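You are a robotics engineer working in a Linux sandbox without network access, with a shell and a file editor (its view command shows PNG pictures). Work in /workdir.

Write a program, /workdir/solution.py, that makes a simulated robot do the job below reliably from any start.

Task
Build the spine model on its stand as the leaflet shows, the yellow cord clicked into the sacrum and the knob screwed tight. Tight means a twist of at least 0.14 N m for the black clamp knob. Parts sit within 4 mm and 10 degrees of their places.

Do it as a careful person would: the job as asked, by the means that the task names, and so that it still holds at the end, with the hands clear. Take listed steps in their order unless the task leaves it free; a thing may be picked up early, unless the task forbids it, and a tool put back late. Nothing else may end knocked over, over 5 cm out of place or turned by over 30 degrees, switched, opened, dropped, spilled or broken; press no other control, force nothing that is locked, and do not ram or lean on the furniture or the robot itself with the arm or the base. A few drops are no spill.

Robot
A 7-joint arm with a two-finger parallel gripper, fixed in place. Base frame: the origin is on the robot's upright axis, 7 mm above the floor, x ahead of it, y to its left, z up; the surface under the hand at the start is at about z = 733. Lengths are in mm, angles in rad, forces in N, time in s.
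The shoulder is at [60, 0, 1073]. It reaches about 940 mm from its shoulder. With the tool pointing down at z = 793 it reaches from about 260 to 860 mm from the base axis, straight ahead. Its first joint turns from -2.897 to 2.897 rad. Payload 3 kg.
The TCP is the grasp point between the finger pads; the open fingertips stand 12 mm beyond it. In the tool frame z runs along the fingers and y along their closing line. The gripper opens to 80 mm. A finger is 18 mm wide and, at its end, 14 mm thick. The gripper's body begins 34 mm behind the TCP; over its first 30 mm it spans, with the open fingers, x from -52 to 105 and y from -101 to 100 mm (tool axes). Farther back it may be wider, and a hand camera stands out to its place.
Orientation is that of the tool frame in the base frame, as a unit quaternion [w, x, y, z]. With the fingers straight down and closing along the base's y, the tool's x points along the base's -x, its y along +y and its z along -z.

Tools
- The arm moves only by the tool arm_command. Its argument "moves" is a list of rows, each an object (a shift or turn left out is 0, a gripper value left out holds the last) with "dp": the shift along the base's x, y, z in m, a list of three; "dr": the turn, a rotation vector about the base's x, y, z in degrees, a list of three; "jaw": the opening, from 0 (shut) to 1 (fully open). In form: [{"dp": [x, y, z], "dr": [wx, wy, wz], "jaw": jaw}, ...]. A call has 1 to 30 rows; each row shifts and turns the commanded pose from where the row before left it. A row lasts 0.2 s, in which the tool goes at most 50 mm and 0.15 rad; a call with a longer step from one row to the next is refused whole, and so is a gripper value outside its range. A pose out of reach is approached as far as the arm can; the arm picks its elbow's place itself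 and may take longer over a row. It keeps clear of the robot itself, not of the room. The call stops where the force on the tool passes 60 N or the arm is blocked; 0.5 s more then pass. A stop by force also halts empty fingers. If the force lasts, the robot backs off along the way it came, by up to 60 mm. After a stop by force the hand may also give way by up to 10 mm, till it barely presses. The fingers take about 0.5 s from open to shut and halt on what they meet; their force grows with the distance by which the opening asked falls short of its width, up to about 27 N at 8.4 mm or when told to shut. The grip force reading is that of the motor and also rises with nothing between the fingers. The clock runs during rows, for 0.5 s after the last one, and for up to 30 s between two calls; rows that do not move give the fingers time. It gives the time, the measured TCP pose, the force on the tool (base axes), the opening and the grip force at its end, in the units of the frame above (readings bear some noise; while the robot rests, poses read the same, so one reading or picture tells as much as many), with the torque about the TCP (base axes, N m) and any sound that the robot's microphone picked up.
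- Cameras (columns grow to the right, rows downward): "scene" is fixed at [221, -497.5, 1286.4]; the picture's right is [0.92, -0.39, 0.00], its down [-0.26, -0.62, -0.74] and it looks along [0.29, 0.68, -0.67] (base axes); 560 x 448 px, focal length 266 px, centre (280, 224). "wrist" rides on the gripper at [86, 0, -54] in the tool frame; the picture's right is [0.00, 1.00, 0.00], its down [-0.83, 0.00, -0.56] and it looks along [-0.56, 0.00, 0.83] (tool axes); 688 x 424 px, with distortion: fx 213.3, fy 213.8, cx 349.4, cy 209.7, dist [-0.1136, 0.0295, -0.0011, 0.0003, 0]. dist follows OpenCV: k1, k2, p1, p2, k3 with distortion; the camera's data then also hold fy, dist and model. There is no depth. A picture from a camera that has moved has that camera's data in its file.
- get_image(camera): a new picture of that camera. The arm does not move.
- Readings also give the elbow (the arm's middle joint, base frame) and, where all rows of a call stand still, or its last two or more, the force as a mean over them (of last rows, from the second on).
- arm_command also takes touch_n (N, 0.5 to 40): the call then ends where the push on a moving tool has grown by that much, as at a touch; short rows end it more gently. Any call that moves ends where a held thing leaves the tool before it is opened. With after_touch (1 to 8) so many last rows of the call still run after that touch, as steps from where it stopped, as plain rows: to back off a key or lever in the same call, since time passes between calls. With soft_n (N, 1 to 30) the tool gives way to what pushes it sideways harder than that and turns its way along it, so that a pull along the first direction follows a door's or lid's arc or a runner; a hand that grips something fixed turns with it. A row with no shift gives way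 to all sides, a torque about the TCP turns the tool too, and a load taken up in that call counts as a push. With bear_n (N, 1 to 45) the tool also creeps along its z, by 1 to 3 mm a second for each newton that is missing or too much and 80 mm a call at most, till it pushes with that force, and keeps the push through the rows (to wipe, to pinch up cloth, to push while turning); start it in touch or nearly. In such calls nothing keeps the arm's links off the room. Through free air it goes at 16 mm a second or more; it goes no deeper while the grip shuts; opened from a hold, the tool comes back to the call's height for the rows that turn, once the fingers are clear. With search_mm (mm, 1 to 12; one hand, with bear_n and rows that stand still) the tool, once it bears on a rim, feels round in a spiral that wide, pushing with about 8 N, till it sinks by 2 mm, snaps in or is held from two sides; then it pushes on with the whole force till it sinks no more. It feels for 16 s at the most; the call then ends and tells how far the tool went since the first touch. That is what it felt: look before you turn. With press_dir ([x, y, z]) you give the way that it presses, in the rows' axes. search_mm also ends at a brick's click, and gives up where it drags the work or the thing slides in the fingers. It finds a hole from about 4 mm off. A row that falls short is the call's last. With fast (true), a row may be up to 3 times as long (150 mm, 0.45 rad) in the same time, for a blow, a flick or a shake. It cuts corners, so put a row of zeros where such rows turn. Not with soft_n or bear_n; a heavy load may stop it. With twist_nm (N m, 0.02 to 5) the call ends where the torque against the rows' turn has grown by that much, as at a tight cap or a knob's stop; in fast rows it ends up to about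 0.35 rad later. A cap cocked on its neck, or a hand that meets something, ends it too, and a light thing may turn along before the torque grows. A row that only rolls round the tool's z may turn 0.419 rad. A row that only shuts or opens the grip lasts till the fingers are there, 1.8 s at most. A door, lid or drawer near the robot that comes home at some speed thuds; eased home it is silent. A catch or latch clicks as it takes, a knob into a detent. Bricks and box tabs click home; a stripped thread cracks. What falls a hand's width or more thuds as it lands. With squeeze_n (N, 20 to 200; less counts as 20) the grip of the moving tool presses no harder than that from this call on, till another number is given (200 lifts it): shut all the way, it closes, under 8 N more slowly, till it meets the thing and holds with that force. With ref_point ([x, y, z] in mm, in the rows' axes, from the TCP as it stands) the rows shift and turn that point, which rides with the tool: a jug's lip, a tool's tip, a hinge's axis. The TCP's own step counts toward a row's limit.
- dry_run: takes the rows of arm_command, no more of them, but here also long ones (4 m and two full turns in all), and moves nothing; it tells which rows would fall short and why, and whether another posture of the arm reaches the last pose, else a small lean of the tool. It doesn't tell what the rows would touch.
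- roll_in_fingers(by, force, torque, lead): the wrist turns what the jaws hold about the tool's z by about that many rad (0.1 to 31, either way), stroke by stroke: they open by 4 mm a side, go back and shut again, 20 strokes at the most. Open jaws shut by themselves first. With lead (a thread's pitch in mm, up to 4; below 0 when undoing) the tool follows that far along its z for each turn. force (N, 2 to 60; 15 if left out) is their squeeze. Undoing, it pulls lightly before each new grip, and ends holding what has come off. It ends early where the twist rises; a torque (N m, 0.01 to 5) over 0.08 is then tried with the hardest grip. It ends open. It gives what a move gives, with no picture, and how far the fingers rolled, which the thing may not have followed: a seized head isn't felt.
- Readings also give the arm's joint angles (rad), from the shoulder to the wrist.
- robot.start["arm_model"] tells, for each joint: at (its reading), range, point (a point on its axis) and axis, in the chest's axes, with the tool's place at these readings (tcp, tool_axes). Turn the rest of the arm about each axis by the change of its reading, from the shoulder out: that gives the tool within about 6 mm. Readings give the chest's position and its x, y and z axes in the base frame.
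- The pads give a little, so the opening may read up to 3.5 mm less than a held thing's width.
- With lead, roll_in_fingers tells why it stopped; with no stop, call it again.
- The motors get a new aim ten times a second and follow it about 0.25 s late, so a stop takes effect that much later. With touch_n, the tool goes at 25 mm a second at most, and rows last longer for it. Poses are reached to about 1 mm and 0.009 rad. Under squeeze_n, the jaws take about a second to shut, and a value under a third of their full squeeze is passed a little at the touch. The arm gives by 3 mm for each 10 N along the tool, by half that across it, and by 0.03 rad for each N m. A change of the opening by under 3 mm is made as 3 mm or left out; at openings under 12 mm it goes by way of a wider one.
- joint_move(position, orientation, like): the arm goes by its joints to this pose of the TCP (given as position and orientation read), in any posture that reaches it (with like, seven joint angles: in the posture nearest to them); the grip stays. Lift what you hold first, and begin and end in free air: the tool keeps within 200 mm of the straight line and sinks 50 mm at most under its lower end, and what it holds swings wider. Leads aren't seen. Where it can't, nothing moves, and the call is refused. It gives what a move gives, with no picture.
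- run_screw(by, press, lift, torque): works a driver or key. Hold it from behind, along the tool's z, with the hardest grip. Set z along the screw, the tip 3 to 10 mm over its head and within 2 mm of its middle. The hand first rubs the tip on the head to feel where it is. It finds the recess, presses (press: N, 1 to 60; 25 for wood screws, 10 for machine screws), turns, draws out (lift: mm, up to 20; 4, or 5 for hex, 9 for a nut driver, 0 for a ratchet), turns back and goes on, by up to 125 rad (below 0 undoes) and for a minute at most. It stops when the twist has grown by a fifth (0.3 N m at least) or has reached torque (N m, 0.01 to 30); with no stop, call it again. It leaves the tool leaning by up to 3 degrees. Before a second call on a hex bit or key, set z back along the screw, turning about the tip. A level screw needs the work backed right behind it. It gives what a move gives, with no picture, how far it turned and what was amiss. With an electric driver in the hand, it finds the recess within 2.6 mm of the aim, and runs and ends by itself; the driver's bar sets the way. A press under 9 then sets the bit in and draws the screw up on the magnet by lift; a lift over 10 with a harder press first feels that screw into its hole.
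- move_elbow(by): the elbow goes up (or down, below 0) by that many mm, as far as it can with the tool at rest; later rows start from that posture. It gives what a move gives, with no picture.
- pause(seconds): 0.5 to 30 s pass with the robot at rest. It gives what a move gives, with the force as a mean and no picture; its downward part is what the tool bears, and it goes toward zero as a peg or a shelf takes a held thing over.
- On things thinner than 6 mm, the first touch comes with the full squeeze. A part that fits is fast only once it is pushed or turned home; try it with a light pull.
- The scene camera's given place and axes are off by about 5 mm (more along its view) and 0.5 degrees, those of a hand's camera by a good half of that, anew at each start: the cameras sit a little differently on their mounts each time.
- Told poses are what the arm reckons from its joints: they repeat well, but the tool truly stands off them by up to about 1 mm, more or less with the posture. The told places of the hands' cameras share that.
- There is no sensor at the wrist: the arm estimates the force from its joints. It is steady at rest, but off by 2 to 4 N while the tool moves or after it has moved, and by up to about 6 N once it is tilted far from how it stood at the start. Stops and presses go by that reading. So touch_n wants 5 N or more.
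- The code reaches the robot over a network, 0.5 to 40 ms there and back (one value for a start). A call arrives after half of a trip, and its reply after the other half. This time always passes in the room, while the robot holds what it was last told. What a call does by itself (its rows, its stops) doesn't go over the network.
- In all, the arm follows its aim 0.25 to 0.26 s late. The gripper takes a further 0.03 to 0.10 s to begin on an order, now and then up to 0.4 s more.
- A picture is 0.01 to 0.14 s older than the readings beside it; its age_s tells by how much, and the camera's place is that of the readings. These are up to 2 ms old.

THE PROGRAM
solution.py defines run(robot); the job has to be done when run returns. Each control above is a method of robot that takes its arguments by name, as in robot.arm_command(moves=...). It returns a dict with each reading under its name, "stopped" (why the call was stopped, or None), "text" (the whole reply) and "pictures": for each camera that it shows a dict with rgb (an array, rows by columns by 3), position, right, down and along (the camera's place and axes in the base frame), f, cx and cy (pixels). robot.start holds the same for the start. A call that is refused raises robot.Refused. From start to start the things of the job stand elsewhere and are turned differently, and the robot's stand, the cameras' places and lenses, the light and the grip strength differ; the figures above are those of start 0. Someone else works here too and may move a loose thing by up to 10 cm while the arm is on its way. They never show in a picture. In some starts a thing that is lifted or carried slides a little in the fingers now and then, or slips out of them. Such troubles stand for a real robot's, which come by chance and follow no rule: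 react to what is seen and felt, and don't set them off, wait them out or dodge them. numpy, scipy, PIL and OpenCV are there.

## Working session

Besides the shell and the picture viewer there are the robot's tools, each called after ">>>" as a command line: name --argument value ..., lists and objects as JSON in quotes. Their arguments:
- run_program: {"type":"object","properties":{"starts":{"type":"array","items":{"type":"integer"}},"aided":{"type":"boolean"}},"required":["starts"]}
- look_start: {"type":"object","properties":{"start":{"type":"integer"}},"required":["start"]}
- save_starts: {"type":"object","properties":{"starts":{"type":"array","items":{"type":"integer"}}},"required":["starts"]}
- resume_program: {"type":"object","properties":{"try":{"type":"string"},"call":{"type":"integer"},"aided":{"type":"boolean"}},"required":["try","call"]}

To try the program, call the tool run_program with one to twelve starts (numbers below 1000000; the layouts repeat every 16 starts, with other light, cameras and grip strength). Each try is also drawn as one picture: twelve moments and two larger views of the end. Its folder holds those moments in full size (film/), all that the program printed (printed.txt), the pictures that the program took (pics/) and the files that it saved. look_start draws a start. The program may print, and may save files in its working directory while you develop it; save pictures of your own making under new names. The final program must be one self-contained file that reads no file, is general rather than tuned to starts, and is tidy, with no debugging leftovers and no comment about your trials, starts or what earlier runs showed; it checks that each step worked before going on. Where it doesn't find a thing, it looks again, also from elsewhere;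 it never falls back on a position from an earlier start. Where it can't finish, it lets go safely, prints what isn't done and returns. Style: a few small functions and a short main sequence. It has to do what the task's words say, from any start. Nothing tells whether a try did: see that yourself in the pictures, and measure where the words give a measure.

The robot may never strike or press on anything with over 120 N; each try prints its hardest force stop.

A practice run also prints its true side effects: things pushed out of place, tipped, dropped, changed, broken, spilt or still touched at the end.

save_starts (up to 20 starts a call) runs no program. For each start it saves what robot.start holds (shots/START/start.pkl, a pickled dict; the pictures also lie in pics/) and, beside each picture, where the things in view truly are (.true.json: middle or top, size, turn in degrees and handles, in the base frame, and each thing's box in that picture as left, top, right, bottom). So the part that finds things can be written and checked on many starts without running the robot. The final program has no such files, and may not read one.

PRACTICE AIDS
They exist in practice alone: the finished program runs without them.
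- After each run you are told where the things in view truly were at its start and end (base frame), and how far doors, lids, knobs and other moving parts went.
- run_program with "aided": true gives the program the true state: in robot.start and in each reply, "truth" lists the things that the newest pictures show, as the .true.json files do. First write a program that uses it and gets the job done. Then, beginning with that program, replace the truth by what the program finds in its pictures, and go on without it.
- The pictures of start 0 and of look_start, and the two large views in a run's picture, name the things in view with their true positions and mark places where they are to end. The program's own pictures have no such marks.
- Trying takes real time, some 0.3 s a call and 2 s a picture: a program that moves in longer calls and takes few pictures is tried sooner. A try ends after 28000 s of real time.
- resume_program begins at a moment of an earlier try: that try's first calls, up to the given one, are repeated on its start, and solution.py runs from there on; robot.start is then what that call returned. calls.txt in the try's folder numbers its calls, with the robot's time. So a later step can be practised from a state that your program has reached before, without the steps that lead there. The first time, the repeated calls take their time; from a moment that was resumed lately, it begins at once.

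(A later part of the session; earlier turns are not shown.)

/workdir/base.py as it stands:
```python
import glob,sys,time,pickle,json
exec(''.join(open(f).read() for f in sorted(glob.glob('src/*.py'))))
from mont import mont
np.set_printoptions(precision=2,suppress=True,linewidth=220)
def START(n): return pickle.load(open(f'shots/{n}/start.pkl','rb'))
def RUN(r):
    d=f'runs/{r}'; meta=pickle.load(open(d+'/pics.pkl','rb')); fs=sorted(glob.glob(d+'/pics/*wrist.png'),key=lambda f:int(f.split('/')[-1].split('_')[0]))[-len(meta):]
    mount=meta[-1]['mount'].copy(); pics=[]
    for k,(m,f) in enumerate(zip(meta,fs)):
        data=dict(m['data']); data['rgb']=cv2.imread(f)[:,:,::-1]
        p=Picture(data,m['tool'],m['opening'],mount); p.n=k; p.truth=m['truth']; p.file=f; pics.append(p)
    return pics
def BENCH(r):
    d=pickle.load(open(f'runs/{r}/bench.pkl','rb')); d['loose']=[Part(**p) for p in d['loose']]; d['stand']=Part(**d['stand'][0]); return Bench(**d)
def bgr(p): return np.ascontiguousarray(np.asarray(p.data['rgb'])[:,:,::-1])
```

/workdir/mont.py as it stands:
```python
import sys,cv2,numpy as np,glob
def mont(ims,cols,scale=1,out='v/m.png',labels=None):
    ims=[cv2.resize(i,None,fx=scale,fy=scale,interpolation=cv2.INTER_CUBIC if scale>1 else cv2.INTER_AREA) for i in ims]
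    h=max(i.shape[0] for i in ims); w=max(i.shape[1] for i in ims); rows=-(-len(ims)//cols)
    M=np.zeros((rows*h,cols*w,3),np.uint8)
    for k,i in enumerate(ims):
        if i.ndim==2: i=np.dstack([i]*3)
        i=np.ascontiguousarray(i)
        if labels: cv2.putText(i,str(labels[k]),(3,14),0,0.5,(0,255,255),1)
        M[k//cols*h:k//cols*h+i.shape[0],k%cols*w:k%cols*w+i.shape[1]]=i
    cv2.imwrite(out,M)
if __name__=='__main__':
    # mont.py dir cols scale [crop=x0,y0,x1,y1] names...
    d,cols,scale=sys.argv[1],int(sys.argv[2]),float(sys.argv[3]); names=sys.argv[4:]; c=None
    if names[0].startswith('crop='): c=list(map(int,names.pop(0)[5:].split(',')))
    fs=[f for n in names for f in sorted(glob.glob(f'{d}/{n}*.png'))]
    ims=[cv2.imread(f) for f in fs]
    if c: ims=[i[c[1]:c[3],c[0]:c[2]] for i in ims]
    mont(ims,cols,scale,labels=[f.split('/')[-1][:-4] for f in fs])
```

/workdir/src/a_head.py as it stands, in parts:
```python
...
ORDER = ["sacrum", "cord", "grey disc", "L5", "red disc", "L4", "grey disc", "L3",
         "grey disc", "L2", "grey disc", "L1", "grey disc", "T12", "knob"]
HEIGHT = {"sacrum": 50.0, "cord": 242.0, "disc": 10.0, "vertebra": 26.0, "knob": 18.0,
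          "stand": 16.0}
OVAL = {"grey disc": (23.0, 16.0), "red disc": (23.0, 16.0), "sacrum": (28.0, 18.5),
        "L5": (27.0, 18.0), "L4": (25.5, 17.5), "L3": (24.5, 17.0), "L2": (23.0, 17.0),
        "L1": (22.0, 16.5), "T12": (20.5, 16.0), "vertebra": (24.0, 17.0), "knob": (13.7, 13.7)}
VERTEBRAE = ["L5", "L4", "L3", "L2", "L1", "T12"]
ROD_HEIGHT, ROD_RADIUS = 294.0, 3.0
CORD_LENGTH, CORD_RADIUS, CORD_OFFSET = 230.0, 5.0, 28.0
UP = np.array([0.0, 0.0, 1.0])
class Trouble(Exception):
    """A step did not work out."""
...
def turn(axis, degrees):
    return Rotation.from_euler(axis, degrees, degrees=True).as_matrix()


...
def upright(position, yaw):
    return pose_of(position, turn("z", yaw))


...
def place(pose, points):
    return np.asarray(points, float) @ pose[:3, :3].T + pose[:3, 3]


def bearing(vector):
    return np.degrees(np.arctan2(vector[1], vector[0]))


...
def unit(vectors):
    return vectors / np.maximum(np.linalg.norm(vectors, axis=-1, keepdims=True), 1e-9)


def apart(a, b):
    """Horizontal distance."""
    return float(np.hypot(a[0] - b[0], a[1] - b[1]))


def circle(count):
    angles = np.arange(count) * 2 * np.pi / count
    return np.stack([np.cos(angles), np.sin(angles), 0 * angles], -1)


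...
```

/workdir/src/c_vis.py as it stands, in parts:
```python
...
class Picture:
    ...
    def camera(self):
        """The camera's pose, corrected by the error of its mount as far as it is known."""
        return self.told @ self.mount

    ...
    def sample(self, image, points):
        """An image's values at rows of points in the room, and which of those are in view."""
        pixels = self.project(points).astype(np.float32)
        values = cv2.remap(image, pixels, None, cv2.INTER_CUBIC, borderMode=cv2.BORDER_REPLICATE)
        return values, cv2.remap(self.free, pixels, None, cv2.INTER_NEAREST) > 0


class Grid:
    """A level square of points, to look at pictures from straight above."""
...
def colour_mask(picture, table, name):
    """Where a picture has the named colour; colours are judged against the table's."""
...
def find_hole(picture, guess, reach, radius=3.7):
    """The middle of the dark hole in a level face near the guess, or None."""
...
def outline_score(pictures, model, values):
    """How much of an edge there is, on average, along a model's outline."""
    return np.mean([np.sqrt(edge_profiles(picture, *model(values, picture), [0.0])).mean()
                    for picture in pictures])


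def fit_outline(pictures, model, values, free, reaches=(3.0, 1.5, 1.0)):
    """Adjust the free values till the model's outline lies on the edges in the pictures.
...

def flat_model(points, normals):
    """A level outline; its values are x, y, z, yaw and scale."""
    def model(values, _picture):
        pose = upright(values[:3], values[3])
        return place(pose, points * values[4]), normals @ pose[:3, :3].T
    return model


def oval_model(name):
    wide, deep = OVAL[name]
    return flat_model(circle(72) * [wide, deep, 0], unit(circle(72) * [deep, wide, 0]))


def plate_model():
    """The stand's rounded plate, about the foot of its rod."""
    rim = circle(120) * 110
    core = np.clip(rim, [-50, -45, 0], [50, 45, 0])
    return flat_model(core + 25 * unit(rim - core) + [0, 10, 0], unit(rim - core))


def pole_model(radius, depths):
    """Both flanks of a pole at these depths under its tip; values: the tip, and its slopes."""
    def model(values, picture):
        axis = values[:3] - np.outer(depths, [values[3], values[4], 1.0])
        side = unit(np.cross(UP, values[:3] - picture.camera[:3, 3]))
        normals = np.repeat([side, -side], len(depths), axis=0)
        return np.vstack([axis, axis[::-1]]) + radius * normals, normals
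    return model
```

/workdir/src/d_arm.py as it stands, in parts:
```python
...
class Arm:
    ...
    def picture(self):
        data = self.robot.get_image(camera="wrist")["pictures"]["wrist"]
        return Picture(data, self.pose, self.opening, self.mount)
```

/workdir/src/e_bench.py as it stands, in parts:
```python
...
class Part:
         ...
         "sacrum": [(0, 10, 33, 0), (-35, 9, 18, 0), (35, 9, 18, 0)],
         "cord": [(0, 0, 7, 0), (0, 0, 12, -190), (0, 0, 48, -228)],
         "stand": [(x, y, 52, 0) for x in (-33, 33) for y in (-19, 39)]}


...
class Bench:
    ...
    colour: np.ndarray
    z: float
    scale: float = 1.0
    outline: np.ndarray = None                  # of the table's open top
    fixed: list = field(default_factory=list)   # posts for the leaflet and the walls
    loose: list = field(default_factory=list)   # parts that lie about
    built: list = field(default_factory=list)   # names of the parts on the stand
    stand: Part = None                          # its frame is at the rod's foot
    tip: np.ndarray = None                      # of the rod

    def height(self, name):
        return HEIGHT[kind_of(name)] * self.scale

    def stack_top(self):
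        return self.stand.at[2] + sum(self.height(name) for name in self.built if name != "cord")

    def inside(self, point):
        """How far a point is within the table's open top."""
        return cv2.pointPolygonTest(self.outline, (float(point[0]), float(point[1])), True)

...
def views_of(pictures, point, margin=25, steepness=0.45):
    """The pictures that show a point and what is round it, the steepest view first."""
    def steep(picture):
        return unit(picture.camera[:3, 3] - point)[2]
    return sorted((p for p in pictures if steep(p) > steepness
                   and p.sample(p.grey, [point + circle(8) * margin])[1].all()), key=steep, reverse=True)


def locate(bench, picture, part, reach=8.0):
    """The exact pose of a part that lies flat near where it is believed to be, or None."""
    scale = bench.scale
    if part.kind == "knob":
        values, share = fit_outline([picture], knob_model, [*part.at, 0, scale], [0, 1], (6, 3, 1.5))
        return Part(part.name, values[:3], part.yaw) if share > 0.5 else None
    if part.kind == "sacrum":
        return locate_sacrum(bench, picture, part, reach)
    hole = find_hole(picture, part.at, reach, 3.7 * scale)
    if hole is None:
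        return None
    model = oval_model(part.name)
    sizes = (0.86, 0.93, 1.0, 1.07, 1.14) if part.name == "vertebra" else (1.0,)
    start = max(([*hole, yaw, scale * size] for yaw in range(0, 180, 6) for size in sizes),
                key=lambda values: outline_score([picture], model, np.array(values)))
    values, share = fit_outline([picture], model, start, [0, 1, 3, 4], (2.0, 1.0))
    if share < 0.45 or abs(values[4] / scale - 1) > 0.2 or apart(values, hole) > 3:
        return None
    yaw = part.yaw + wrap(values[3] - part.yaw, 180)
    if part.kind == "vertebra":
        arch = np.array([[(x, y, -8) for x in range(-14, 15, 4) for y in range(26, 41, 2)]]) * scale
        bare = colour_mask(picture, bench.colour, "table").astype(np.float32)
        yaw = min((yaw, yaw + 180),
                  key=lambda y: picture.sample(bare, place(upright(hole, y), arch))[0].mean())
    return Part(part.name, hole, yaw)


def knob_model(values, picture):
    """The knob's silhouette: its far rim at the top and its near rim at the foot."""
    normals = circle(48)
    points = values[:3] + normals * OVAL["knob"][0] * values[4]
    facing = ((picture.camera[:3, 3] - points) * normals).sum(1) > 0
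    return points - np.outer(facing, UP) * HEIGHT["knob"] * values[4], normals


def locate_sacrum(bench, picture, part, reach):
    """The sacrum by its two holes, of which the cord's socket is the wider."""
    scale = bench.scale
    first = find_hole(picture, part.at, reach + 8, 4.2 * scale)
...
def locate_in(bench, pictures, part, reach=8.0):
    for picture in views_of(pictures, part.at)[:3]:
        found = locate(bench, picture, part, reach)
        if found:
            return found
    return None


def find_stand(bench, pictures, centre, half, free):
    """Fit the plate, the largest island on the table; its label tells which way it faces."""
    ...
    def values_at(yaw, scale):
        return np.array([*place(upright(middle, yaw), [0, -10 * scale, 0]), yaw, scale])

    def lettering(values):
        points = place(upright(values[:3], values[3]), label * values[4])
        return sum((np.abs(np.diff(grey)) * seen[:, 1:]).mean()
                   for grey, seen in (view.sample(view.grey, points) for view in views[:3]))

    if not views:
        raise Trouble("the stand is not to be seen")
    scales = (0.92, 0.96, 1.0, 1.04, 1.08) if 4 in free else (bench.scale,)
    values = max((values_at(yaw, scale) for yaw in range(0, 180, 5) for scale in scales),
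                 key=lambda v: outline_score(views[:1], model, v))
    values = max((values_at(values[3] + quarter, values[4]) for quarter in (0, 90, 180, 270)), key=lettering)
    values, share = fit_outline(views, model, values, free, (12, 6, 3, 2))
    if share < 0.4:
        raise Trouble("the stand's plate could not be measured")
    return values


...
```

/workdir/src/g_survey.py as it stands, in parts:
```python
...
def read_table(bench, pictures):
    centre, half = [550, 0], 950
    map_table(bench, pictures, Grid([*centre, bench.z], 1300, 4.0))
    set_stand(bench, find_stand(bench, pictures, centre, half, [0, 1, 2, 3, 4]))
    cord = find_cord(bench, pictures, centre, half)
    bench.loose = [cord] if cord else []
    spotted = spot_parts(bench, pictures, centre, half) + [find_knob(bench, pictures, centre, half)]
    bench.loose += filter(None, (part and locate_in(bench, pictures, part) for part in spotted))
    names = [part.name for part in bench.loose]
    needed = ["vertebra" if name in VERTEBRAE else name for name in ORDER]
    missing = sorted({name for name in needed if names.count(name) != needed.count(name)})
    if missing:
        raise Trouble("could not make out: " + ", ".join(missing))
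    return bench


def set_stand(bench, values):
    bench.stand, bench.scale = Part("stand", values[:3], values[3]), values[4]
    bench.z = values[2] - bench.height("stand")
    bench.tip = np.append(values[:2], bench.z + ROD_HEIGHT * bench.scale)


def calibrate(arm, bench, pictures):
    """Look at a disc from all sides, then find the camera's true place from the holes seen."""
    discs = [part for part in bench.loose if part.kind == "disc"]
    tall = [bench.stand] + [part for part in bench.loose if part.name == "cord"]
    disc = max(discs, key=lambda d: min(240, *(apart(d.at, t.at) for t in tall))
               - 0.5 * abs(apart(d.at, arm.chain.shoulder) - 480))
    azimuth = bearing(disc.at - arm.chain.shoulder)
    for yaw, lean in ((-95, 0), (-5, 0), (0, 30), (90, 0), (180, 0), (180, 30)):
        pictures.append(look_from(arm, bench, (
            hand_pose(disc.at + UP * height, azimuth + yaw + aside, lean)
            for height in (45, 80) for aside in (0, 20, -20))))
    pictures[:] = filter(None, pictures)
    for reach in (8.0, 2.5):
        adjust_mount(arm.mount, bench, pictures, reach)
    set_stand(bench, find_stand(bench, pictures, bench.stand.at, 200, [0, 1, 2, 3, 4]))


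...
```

View /workdir/v/m.png

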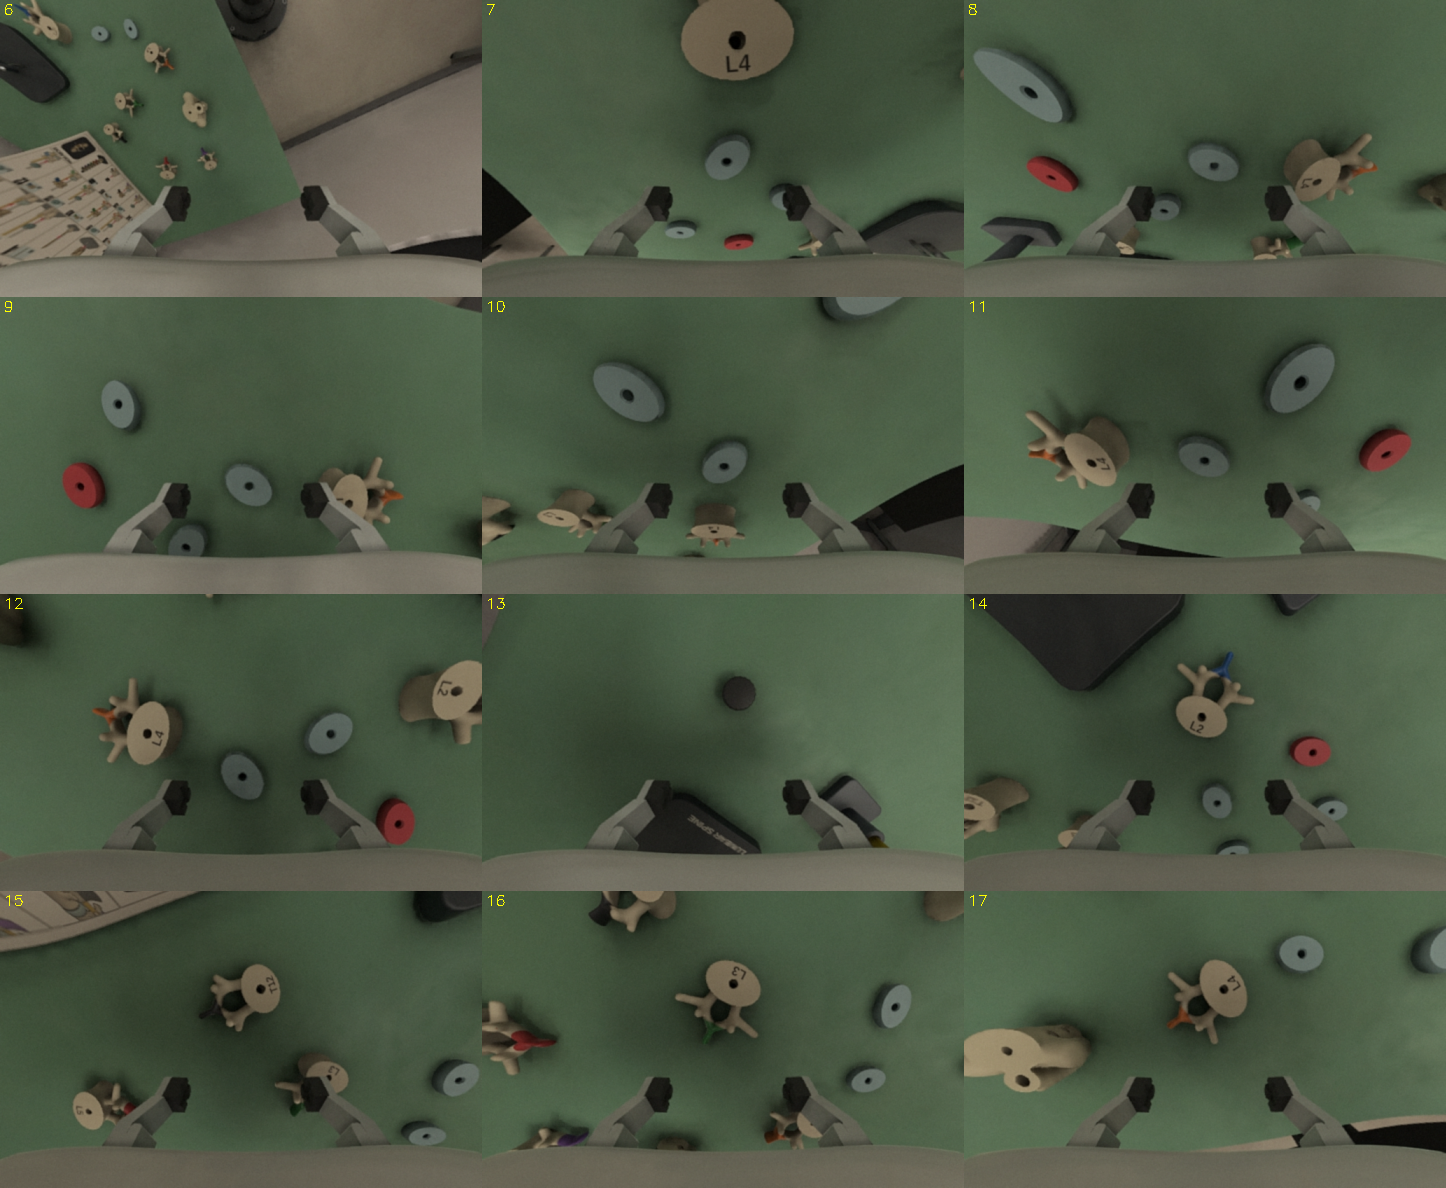

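```bash
cd /workdir && python - <<'E'
from base import *
ps=RUN('011_start3'); mont([bgr(p) for p in ps[21:29]],3,0.7,labels=range(21,29))
print(ps[8].truth[:2]); b=BENCH('011_start3')
for p in b.loose: print(p)
E
```

```text
[{'name': 'model stand', 'centre': [836.0, 88.0, 888.0], 'size': [152.0, 142.0, 298.0], 'yaw': -93.0, 'tilt': 0, 'foot_top_z': [739.0, 1037.0]}, {'name': 'model sacrum', 'centre': [473.0, 438.0, 764.0], 'size': [103.0, 58.0, 51.0], 'yaw': 83.0, 'tilt': 0, 'foot_top_z': [739.0, 790.0]}]
Part(name='cord', at=array([727.  , -78.  , 983.46]), yaw=0.0)
Part(name='vertebra', at=array([676.29,  80.79, 764.8 ]), yaw=np.float64(204.40566166544158))
Part(name='vertebra', at=array([489.53, 250.93, 765.52]), yaw=np.float64(19.644662596121734))
Part(name='vertebra', at=array([659.62, 293.85, 765.8 ]), yaw=np.float64(45.137796967477044))
Part(name='vertebra', at=array([762.33, 334.13, 766.39]), yaw=np.float64(6.642294436663505))
Part(name='sacrum', at=array([484.95, 437.11, 791.05]), yaw=np.float64(83.19858794973433))
Part(name='vertebra', at=array([699.61, 564.31, 768.11]), yaw=np.float64(151.81726911916334))
Part(name='vertebra', at=array([542.52, 608.01, 769.17]), yaw=np.float64(180.2431388280926))
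Part(name='grey disc', at=array([ 627.06, -221.8 ,  748.24]), yaw=np.float64(77.06686078928135))
Part(name='grey disc', at=array([ 382.8 , -144.34,  746.47]), yaw=np.float64(89.14409507242229))
Part(name='grey disc', at=array([478.35,  27.83, 747.8 ]), yaw=np.float64(39.160489882912714))
Part(name='grey disc', at=array([588.27, 131.29, 748.24]), yaw=np.float64(-19.63535592686864))
Part(name='grey disc', at=array([507.34, 168.03, 748.89]), yaw=np.float64(74.66771444049249))
Part(name='red disc', at=array([568.97,  11.47, 748.45]), yaw=np.float64(45.198112523197096))
Part(name='knob', at=array([ 913.92, -103.77,  751.73]), yaw=0.0)
```

View /workdir/v/m.png

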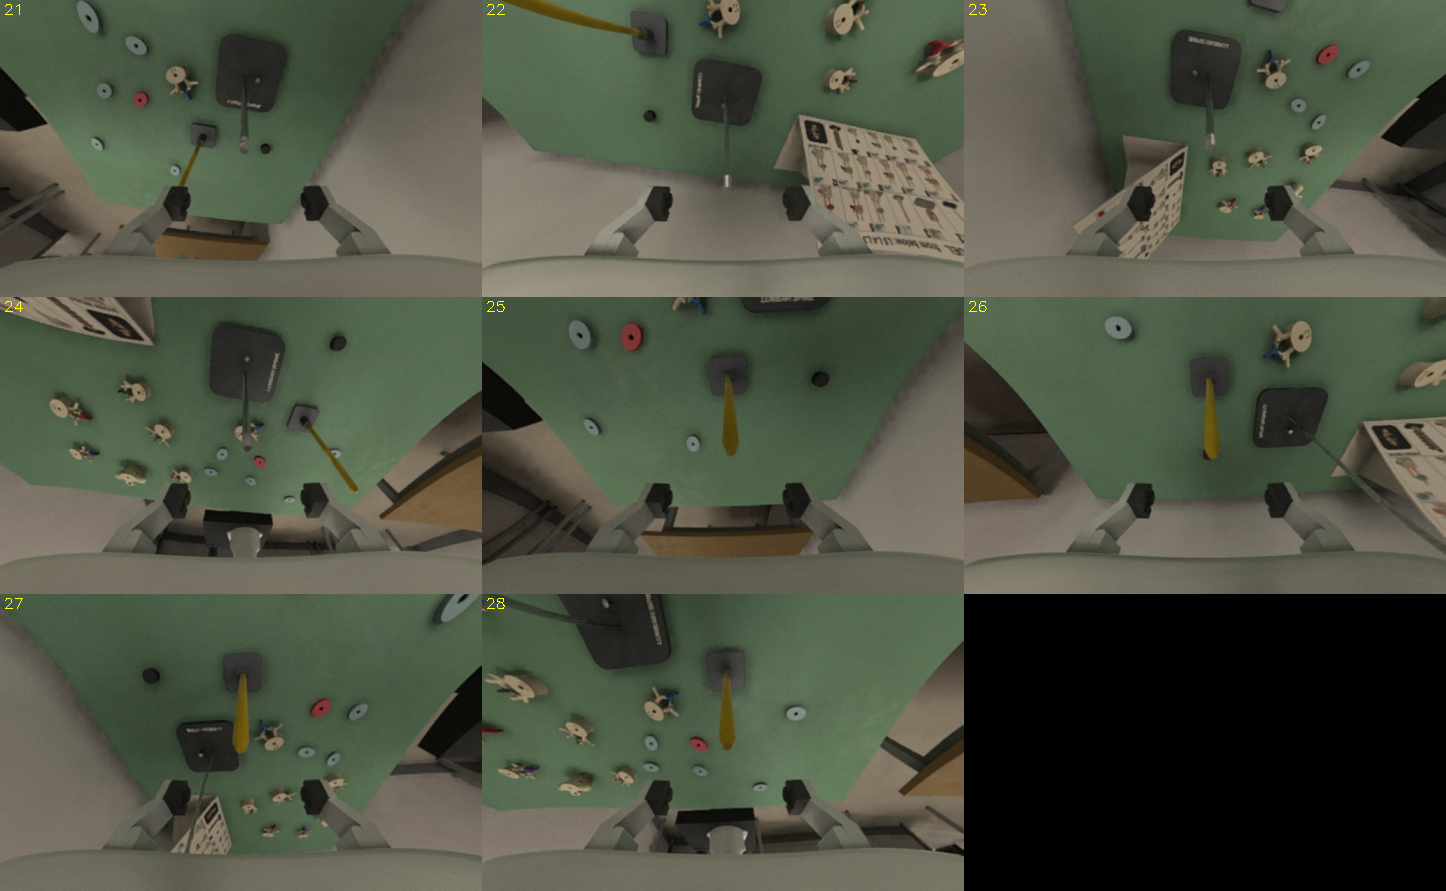

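```bash
cd /workdir && python - <<'E'
from base import *
ps=RUN('011_start3'); ims=[]
def side(p,tip,w=15,lo=-50,hi=15,st=0.2):
    s=unit(np.cross(UP,tip-p.camera[:3,3])); u,v=np.meshgrid(np.arange(-w,w,st),np.arange(hi,lo,-st))
    im=p.sample(bgr(p),tip+u[...,None]*s+v[...,None]*UP)[0].copy(); im=np.clip(im*1.6,0,255).astype(np.uint8)
    cv2.drawMarker(im,(int(w/st),int(hi/st)),(0,0,255),0,10); return im
for p in ps[21:25]: ims.append(side(p,np.array([826,90.3,1037])))
for p in ps[25:29]: ims.append(side(p,np.array([729,-77.5,984])))
g=Grid(place(upright([485,437.6,790],83),[0,10,0]),60,0.37); ims.append(ps[19].sample(bgr(ps[19]),g.points)[0][:,85:235])
mont(ims,9,1)
E
```

```text
(no output)
```

View /workdir/v/m.png

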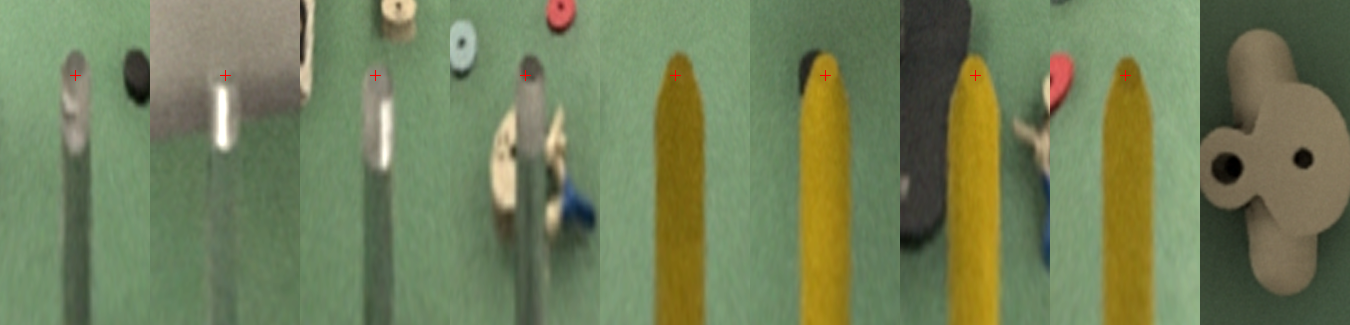

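```bash
cd /workdir && ls runs/005_start1/pics runs/006_start1/pics | grep wrist.png | tr '\n' ' '; python mont.py runs/005_start1/pics 5 1.3 crop=240,190,460,380 0*wrist
```

```text
000_wrist.png 008_wrist.png 010_wrist.png 017_wrist.png 020_wrist.png 023_wrist.png 025_wrist.png 027_wrist.png 036_wrist.png 038_wrist.png 047_wrist.png 050_wrist.png 060_wrist.png 062_wrist.png 069_wrist.png 072_wrist.png 074_wrist.png 076_wrist.png 085_wrist.png 087_wrist.png 094_wrist.png 097_wrist.png 099_wrist.png 101_wrist.png 104_wrist.png 000_wrist.png 045_wrist.png 052_wrist.png 055_wrist.png 058_wrist.png 061_wrist.png 064_wrist.png 067_wrist.png 
```

View /workdir/v/m.png

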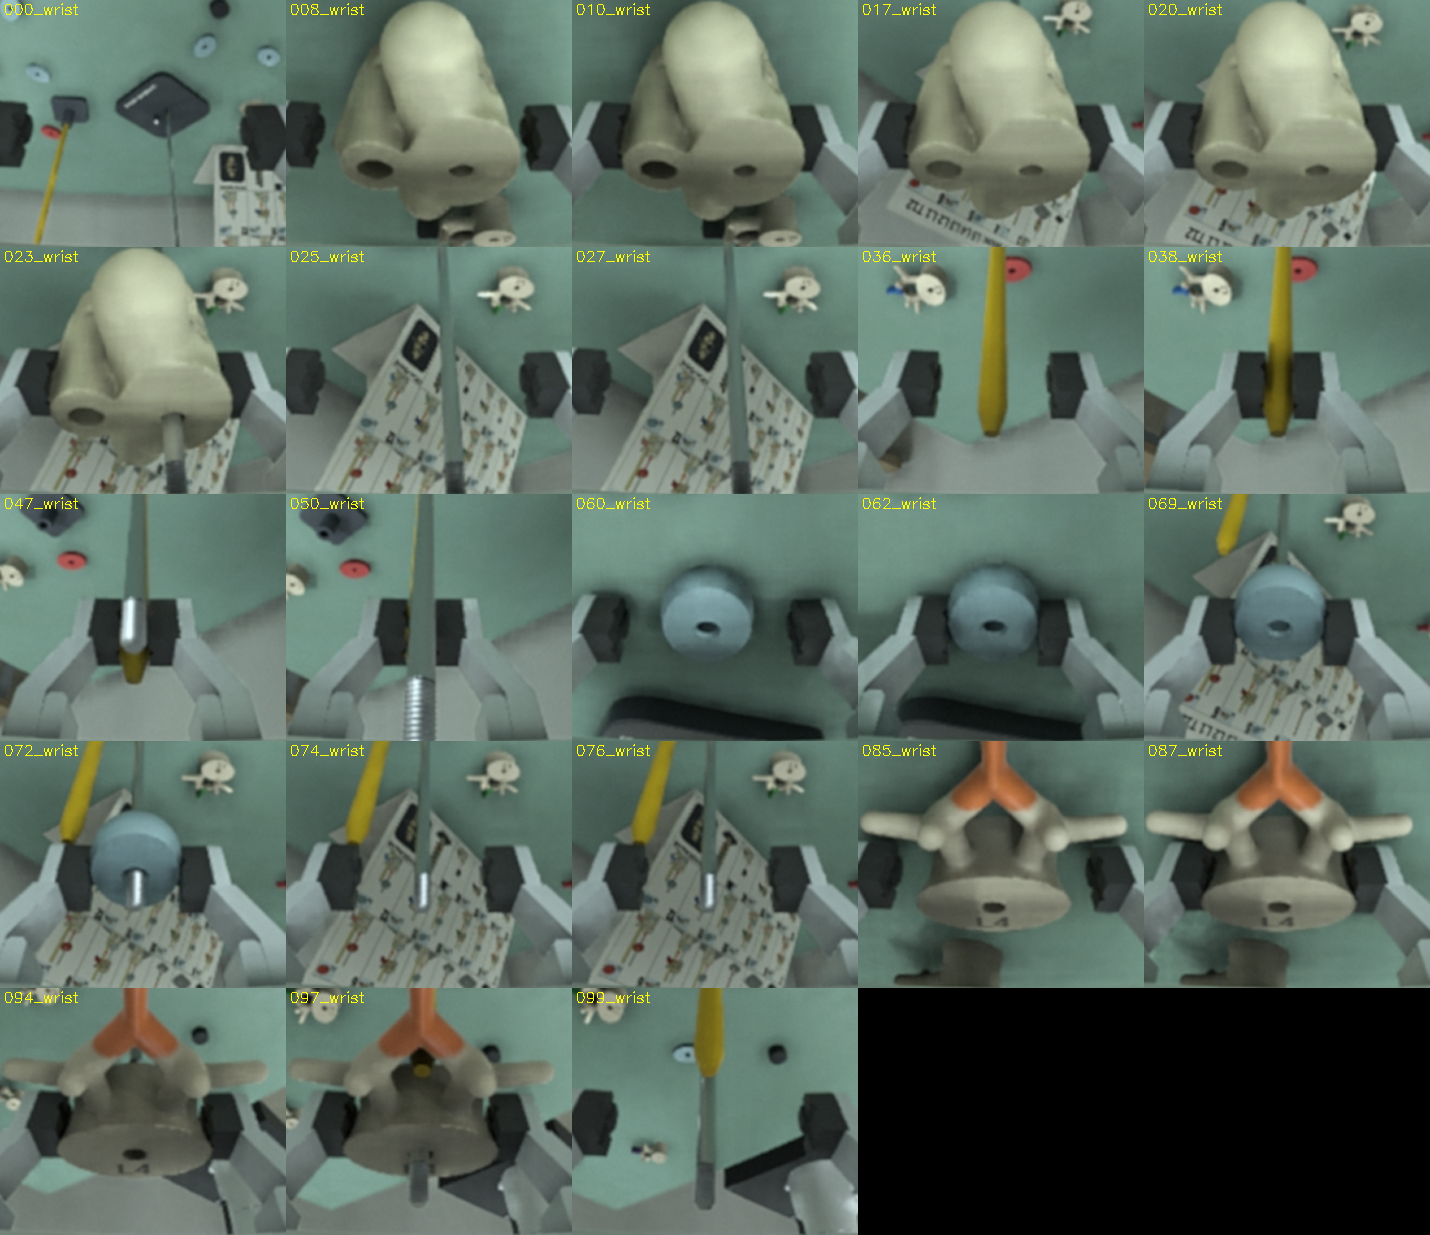

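```bash
cd /workdir && cat > t3.py <<'E'
from base import *
ps=RUN('011_start3'); b=BENCH('011_start3'); b.z=738.6; b.scale=1.013; ims=[]
def ell(v,p):
    pose=upright(v[:3],v[3]); return place(pose,circle(72)*[v[4],v[5],0]), unit(circle(72)*[v[5],v[4],0])@pose[:3,:3].T
for part in b.loose:
    if part.kind not in('vertebra','disc'): continue
    part.at[2]=b.z+b.height(part.name)
    vs=[p for p in views_of(ps,part.at,30,0.6) if np.linalg.norm(p.camera[:3,3]-part.at)<220]
    if not vs: continue
    f=locate(b,vs[0],part); 
    if not f: print('none');continue
    v,sh=fit_outline(vs[:1],ell,[*f.at,f.yaw,24,17],[0,1,3,4,5],(4,2,1)); v2,sh2=fit_outline(vs,ell,v,[0,1,2,3,4,5],(2,1))
    print(part.name,vs[0].n,len(vs),f.at,round(f.yaw,1),(v[:3]-f.at)@turn('z',f.yaw),v[3].round(1),v[4:]/b.scale,round(sh,2),'z',(v2[2]-b.z).round(1))
    if part.kind=='vertebra':
        g=Grid([0,20,-6],50,0.33); im=vs[0].sample(bgr(vs[0]),place(f.pose,g.points*b.scale))[0]; im=np.clip(im*1.5,0,255).astype(np.uint8)
        for y in range(0,70,10): cv2.circle(im,(152,int((y+30)/.33)),1,(255,255,255))
        ims.append(im)
mont(ims,3,1.3)
E
python t3.py
```

```text
vertebra 14 1 [675.58  80.97 764.94] 205.5 [-0.05 -0.    0.  ] 205.4 [23.2  16.62] 1.0 z -5303.1
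vertebra 17 2 [488.51 250.98 764.94] 19.4 [ 0.16 -0.01  0.  ] 19.7 [25.77 17.4 ] 1.0 z 27.0
vertebra 16 1 [659.25 294.26 764.94] 45.0 [-0.02 -0.1   0.  ] 45.0 [24.51 17.  ] 1.0 z -5141.4
none
vertebra 18 1 [700.2  565.28 764.94] 150.4 [-0.03  0.01  0.  ] 150.4 [27.16 17.96] 0.99 z -165810.5
vertebra 20 1 [542.33 610.6  764.94] 177.0 [ 0.04 -0.02  0.  ] 176.7 [21.91 16.33] 0.99 z -15947.8
grey disc 9 1 [478.12  28.24 748.73] 39.8 [-0.02 -0.61  0.  ] 39.6 [22.25 15.62] 1.0 z -33686.4
grey disc 12 4 [588.07 131.02 748.73] -17.6 [0.67 0.16 0.  ] -17.5 [22.6  15.86] 1.0 z 11.4
grey disc 12 7 [507.19 168.25 748.73] 75.6 [-0.6   0.38  0.  ] 75.5 [22.78 15.96] 0.97 z 11.2
red disc 9 1 [568.6   11.7  748.73] 40.7 [ 0.38 -1.12  0.  ] 40.8 [22.33 15.54] 0.96 z 48.3
```

View /workdir/v/m.png

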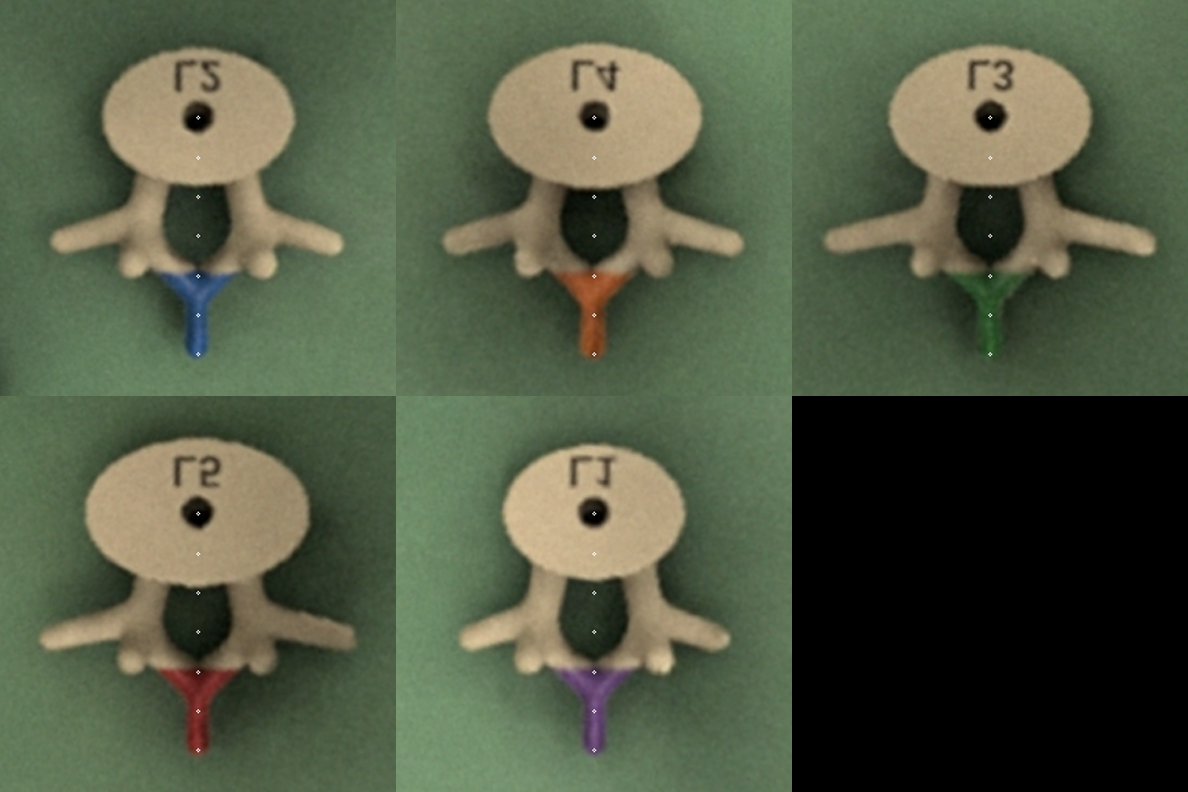

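```bash
cd /workdir && cat > rep.py <<'E'
def rep(f,*pairs):
    f='src/'+f+'.py'; s=open(f).read()
    for a,b in zip(pairs[::2],pairs[1::2]):
        assert s.count(a)==1,(f,s.count(a),a[:60]); s=s.replace(a,b)
    open(f,'w').write(s)
def fn(f,name,text):
    "replace a top-level def/class"
    import re
    f='src/'+f+'.py'; s=open(f).read()
    m=re.search(r'^(def|class) '+name+r'\b.*?(?=^\S|\Z)',s,re.S|re.M); assert m,name
    s=s[:m.start()]+(text.strip('\n')+'\n\n\n' if text.strip() else '')+s[m.end():]; open(f,'w').write(s)
E
python - <<'E'
from rep import *
rep('a_head','''OVAL = {"grey disc": (23.0, 16.0), "red disc": (23.0, 16.0), "sacrum": (28.0, 18.5),
        "L5": (27.0, 18.0), "L4": (25.5, 17.5), "L3": (24.5, 17.0), "L2": (23.0, 17.0),
        "L1": (22.0, 16.5), "T12": (20.5, 16.0), "vertebra": (24.0, 17.0), "knob": (13.7, 13.7)}
VERTEBRAE = ["L5", "L4", "L3", "L2", "L1", "T12"]
''','''OVAL = {"grey disc": (22.7, 15.9), "red disc": (22.7, 15.9), "sacrum": (28.0, 18.5),
        "L5": (27.1, 18.0), "L4": (25.8, 17.4), "L3": (24.5, 17.0), "L2": (23.2, 16.6),
        "L1": (21.9, 16.3), "T12": (20.6, 16.0), "knob": (13.7, 13.7)}
# The vertebrae's tips as log colours against the bone: red, orange, green, blue, purple, black.
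VERTEBRAE = {"L5": (0.9, 0.25), "L4": (0.45, -0.35), "L3": (-0.7, -0.3), "L2": (-0.7, 0.6),
             "L1": (0.2, 0.7), "T12": (-0.15, 0.2)}
''')
fn('c_vis','flat_model','''
def flat_model(points, normals, height=0.0):
    """A level outline, its near side that much lower; values: x, y, z, yaw and scale."""
    def model(values, picture):
        pose = upright(values[:3], values[3])
        rim, outward = place(pose, points * values[4]), normals @ pose[:3, :3].T
        near = ((picture.camera[:3, 3] - rim) * outward).sum(1) > 0
        return rim - np.outer(near, UP) * height * values[4], outward
    return model
''')
fn('c_vis','oval_model','''
def oval_model(name):
    """A part's top face; of the black knob only the silhouette shows."""
    wide, deep = OVAL[name]
    return flat_model(circle(72) * [wide, deep, 0], unit(circle(72) * [deep, wide, 0]),
                      HEIGHT[name] if name == "knob" else 0.0)
''')
rep('c_vis','+ [0, 10, 0], unit(rim - core))','+ [0, 10, 0], unit(rim - core), 13.0)')
fn('c_vis','pole_model','''
def pole_model(radius, depths):
    """A pole's end and its flanks at these depths; values: its tip, and its two slopes."""
    def model(values, picture):
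        axis = values[:3] - np.outer(depths, [values[3], values[4], 1.0])
        facing = turn("z", bearing(values[:3] - picture.camera[:3, 3]) - 90)
        side, end = np.tile(facing[:, 0], (len(depths), 1)), circle(24)[2:11] @ facing.T
        return (np.vstack([axis[::-1] + radius * side, values[:3] + 2.5 * end, axis - radius * side]),
                np.vstack([side, end, -side]))
    return model


def best_fit(pictures, model, trials):
    return max(map(np.array, trials), key=lambda values: outline_score(pictures, model, values))
''')
fn('e_bench','knob_model','')
fn('e_bench','locate','''
def locate(bench, picture, part, reach=8.0):
    """The exact pose of a part that lies flat near where it is believed to be, or None."""
    scale = bench.scale
    if part.kind == "knob":
        values, share = fit_outline([picture], oval_model("knob"), [*part.at, 0, scale], [0, 1], (6, 3, 1.5))
        return Part(part.name, values[:3], part.yaw) if share > 0.5 else None
    if part.kind == "sacrum":
        return locate_sacrum(bench, picture, part, reach)
    hole = find_hole(picture, part.at, reach, 3.7 * scale)
    if hole is None:
        return None
    fits = []
    for name in VERTEBRAE if part.kind == "vertebra" else [part.name]:
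        start = best_fit([picture], oval_model(name), ([*hole, yaw, scale] for yaw in range(0, 180, 6)))
        fits.append((outline_score([picture], oval_model(name), start), name, start))
    _, name, start = max(fits)
    values, share = fit_outline([picture], oval_model(name), start, [0, 1, 3, 4], (2.0, 1.0))
    if share < 0.45 or abs(values[4] / scale - 1) > 0.12 or apart(values, hole) > 3:
        return None
    found = Part(name, (values[:3] + hole) / 2, values[3])
    return tell_vertebra(bench, picture, found, values[4]) if part.kind == "vertebra" else found


def tell_vertebra(bench, picture, part, size):
    """Turn a vertebra's frame toward its arch, and name it by its width and its tip's colour."""
    def mean_over(image, yaw, xs, ys, z):
        points = np.array([list(product(xs, ys, [z]))]) * bench.scale
        return picture.sample(image, place(upright(part.at, yaw), points))[0][0].mean(0)

    bone = colour_mask(picture, bench.colour, "bone").astype(np.float32)
    yaw = max((part.yaw, part.yaw + 180), key=lambda y: mean_over(bone, y, (-13, 13), range(22, 37), -6))
    tip = (mean_over(picture.colour, yaw, (-1, 0, 1), range(42, 50), -8)
           - mean_over(picture.colour, yaw, (-13, 13), range(-5, 6), 0))[:2]
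    wide = OVAL[part.name][0] * size / bench.scale
    name = min(VERTEBRAE, key=lambda n: np.hypot(*(tip - VERTEBRAE[n])) + abs(wide - OVAL[n][0]) / 6)
    return Part(name, part.at, yaw)
''')
rep('e_bench','''    values = max((values_at(yaw, scale) for yaw in range(0, 180, 5) for scale in scales),
                 key=lambda v: outline_score(views[:1], model, v))
''','''    values = best_fit(views[:1], model, (values_at(yaw, s) for yaw in range(0, 180, 5) for s in scales))
''','''    tip: np.ndarray = None                      # of the rod
''','''    tip: np.ndarray = None                      # of the rod
    socket: np.ndarray = None                   # for the cord, once the sacrum is on
    cord_top: np.ndarray = None                 # once the cord is in
''','''         "cord": [(0, 0, 7, 0), (0, 0, 12, -190), (0, 0, 48, -228)],
''','''         "cord": [(0, 0, 7, 0), (0, 0, 12, -190), (0, 0, 48, -228)],
         "holder": [(0, 0, 12, -190), (0, 0, 48, -228)],
''')
rep('g_survey','''    names = [part.name for part in bench.loose]
    needed = ["vertebra" if name in VERTEBRAE else name for name in ORDER]
''','''    names, needed = (["vertebra" if name in VERTEBRAE else name for name in group]
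                     for group in ([part.name for part in bench.loose], ORDER))
''','''(90, 0), (180, 0), (180, 30)):''','''(90, 0), (170, 0)):''','''    set_stand(bench, find_stand(bench, pictures, bench.stand.at, 200, [0, 1, 2, 3, 4]))
''','''    close = [p for p in pictures if np.linalg.norm(p.camera[:3, 3] - disc.at) < 220]
    values, share = fit_outline(close, oval_model(disc.name), [*disc.at, disc.yaw, bench.scale], [0, 1, 2, 3, 4])
    log('disc', disc, values, share)
    if share < 0.5:
        raise Trouble("the disc could not be measured")
    bench.scale = values[4]
    bench.z = values[2] - bench.height(disc.name)
    set_stand(bench, find_stand(bench, pictures, bench.stand.at, 200, [0, 1, 3]))
''')
E
cat > t3.py <<'E'
from base import *
log=print
ps=RUN('011_start3'); b=BENCH('011_start3'); b.z=739.4; b.scale=1.013; ims=[]
for part in b.loose[1:]:
    part.at[2]=b.z+b.height(part.name)
    t=time.time(); print(locate_in(b,ps[:7],part),locate_in(b,ps[13:21],part),round(time.time()-t,1))
print(find_stand(b,ps[:7],b.stand.at,200,[0,1,2,3,4]),find_stand(b,ps[:13],b.stand.at,200,[0,1,3]),find_stand(b,ps[21:25],b.stand.at,200,[0,1,3]),find_stand(b,ps[21:25],b.stand.at,200,[0,1,3,4]))
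def fit_pole(pictures,tip,radius,depths,free):
    flanks=pole_model(radius,depths)
    values=best_fit(pictures,flanks,([*at,0,0] for at in Grid(tip,7,0.8).points.reshape(-1,3)))
    values,_=fit_outline(pictures,flanks,values,free,(1.5,1.0))
    print([round(outline_score(pictures,pole_model(radius,[]),values+[0,0,z,0,0]),1).item().__round__(1) for z in np.arange(-8,8.1,1)])
    values=best_fit(pictures,pole_model(radius,[]),(values+[0,0,z,0,0] for z in np.arange(-6,6.1,0.25)))
    return fit_outline(pictures,flanks,values,free,(0.8,))
t=time.time()
print(fit_pole(ps[21:25],np.array([824,88,1037.]),3*b.scale,np.arange(3,45,1.5),[0,1]),time.time()-t)
for k in range(4): print(fit_pole([ps[21+k],ps[21+(k+1)%4]],np.array([824,88,1037.]),3*b.scale,np.arange(3,45,1.5),[0,1]))
np.set_printoptions(precision=4)
print(fit_pole(ps[25:29],np.array([727,-78,984.]),5*b.scale,np.geomspace(16,170,30),[0,1,3,4]))
for k in range(4): print(fit_pole([ps[25+k],ps[25+(k+1)%4]],np.array([727,-78,984.]),5*b.scale,np.geomspace(16,170,30),[0,1,3,4]))
E
python t3.py | sed 's/Part(name=//g; s/np.float64//g; s/at=array//g'
```

```text
'L2', ([676.13,  80.26, 765.74]), yaw=(204.3891266984827)) 'L2', ([675.64,  80.91, 765.74]), yaw=(205.38460315360584)) 0.1
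'L4', ([489.49, 251.04, 765.74]), yaw=(19.739280434329427)) 'L4', ([488.54, 251.11, 765.74]), yaw=(19.736280275121594)) 0.1
'L3', ([659.9 , 293.84, 765.74]), yaw=(44.92404580542621)) 'L3', ([659.2 , 294.28, 765.74]), yaw=(45.024743017621276)) 0.1
'T12', ([763.26, 334.43, 765.74]), yaw=(6.61204832750454)) 'T12', ([762.45, 334.32, 765.74]), yaw=(4.879291176380733)) 0.1
'sacrum', ([484.89, 437.65, 790.05]), yaw=(82.98600239282206)) 'sacrum', ([484.6 , 437.43, 790.05]), yaw=(82.71021698017867)) 0.1
'L5', ([700.77, 566.17, 765.74]), yaw=(151.36110523898597)) 'L5', ([700.16, 565.19, 765.74]), yaw=(150.36888418281126)) 0.1
'L1', ([544.16, 609.74, 765.74]), yaw=(179.34071713809107)) 'L1', ([542.3 , 610.52, 765.74]), yaw=(176.69727974395028)) 0.1
'grey disc', ([ 627.11, -221.83,  749.53]), yaw=(76.76859920133474)) None 0.0
'grey disc', ([ 381.95, -145.33,  749.53]), yaw=(89.05022543906985)) None 0.0
'grey disc', ([478.65,  27.67, 749.53]), yaw=(39.02186598984839)) None 0.0
'grey disc', ([588.68, 131.03, 749.53]), yaw=(160.47522581830643)) 'grey disc', ([587.52, 131.88, 749.53]), yaw=(162.31765002088704)) 0.0
'grey disc', ([507.88, 167.29, 749.53]), yaw=(74.64461606449571)) 'grey disc', ([506.52, 168.19, 749.53]), yaw=(73.5349479780483)) 0.0
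'red disc', ([568.7 ,  10.8 , 749.53]), yaw=(45.377626682504314)) 'red disc', ([568.05,  11.36, 749.53]), yaw=(41.77063406761344)) 0.0
'knob', ([ 910.76, -100.13,  757.63]), yaw=0.0) 'knob', ([909.61, -99.72, 757.63]), yaw=0.0) 0.0
[825.91  90.37 755.26 266.61   1.  ] [826.02  90.05 755.61 266.68   1.01] [826.49  89.12 755.61 266.62   1.01] [826.33  89.21 755.61 266.52   1.01]
[2.9, 2.9, 3.4, 3.7, 3.3, 2.5, 2.1, 2.7, 3.8, 3.2, 1.9, 1.4, 1.2, 1.5, 1.6, 1.6, 1.5]
(array([ 826.03,   89.28, 1037.  ,    0.  ,    0.  ]), (0.5269230769230769)) 0.4744718074798584
[3.6, 3.5, 3.9, 4.2, 3.9, 2.6, 2.1, 2.7, 3.2, 2.4, 1.5, 1.4, 1.1, 1.2, 1.2, 1.2, 1.4]
(array([ 826.29,   89.36, 1032.25,    0.  ,    0.  ]), (0.5230769230769231))
[3.8, 3.4, 3.0, 3.3, 4.0, 3.7, 2.6, 2.4, 2.1, 1.5, 1.3, 1.6, 1.9, 1.7, 1.8, 1.6, 2.0]
(array([ 825.34,   90.6 , 1033.25,    0.  ,    0.  ]), (0.5692307692307692))
[2.4, 2.7, 3.5, 3.3, 2.1, 1.9, 2.4, 3.2, 4.3, 3.5, 1.8, 1.3, 1.4, 2.0, 1.9, 1.9, 1.7]
(array([ 825.69,   89.24, 1037.  ,    0.  ,    0.  ]), (0.6538461538461539))
[1.9, 1.9, 2.4, 3.3, 3.1, 2.0, 2.1, 3.2, 4.7, 4.5, 2.5, 1.4, 1.1, 1.3, 1.6, 1.2, 1.4]
(array([ 826.25,   89.32, 1037.5 ,    0.  ,    0.  ]), (0.6461538461538462))
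[1.6, 1.5, 1.6, 1.8, 1.7, 1.8, 2.2, 2.9, 4.5, 5.5, 3.8, 1.9, 1.4, 1.4, 1.3, 1.4, 1.4]
(array([729.4662, -77.6951, 985.    ,  -0.0019,   0.0006]), (0.8152173913043478))
[1.5, 1.7, 1.6, 1.6, 1.8, 1.9, 2.2, 3.2, 4.9, 4.8, 3.4, 1.7, 1.4, 1.2, 1.2, 1.3, 1.1]
(array([729.7452, -77.6704, 984.5   ,  -0.0033,  -0.0019]), (0.9202898550724637))
[1.8, 1.6, 1.6, 1.9, 1.7, 1.7, 2.2, 3.2, 4.9, 5.6, 3.4, 1.8, 1.5, 1.5, 1.4, 1.5, 1.5]
(array([729.3985, -77.5658, 984.75  ,  -0.0001,  -0.0011]), (0.9710144927536232))
[1.6, 1.7, 1.5, 1.7, 1.5, 1.7, 2.2, 2.9, 4.5, 5.6, 4.0, 2.0, 1.6, 1.6, 1.6, 1.7, 1.7]
(array([729.3659, -77.8423, 985.    ,   0.0006,   0.0039]), (0.9927536231884058))
[1.2, 1.4, 1.7, 1.6, 1.6, 1.7, 2.1, 3.0, 4.5, 5.2, 3.8, 1.7, 1.2, 1.2, 1.2, 1.4, 1.2]
(array([729.6283, -77.9397, 985.    ,  -0.0039,   0.0031]), (0.8840579710144928))
```

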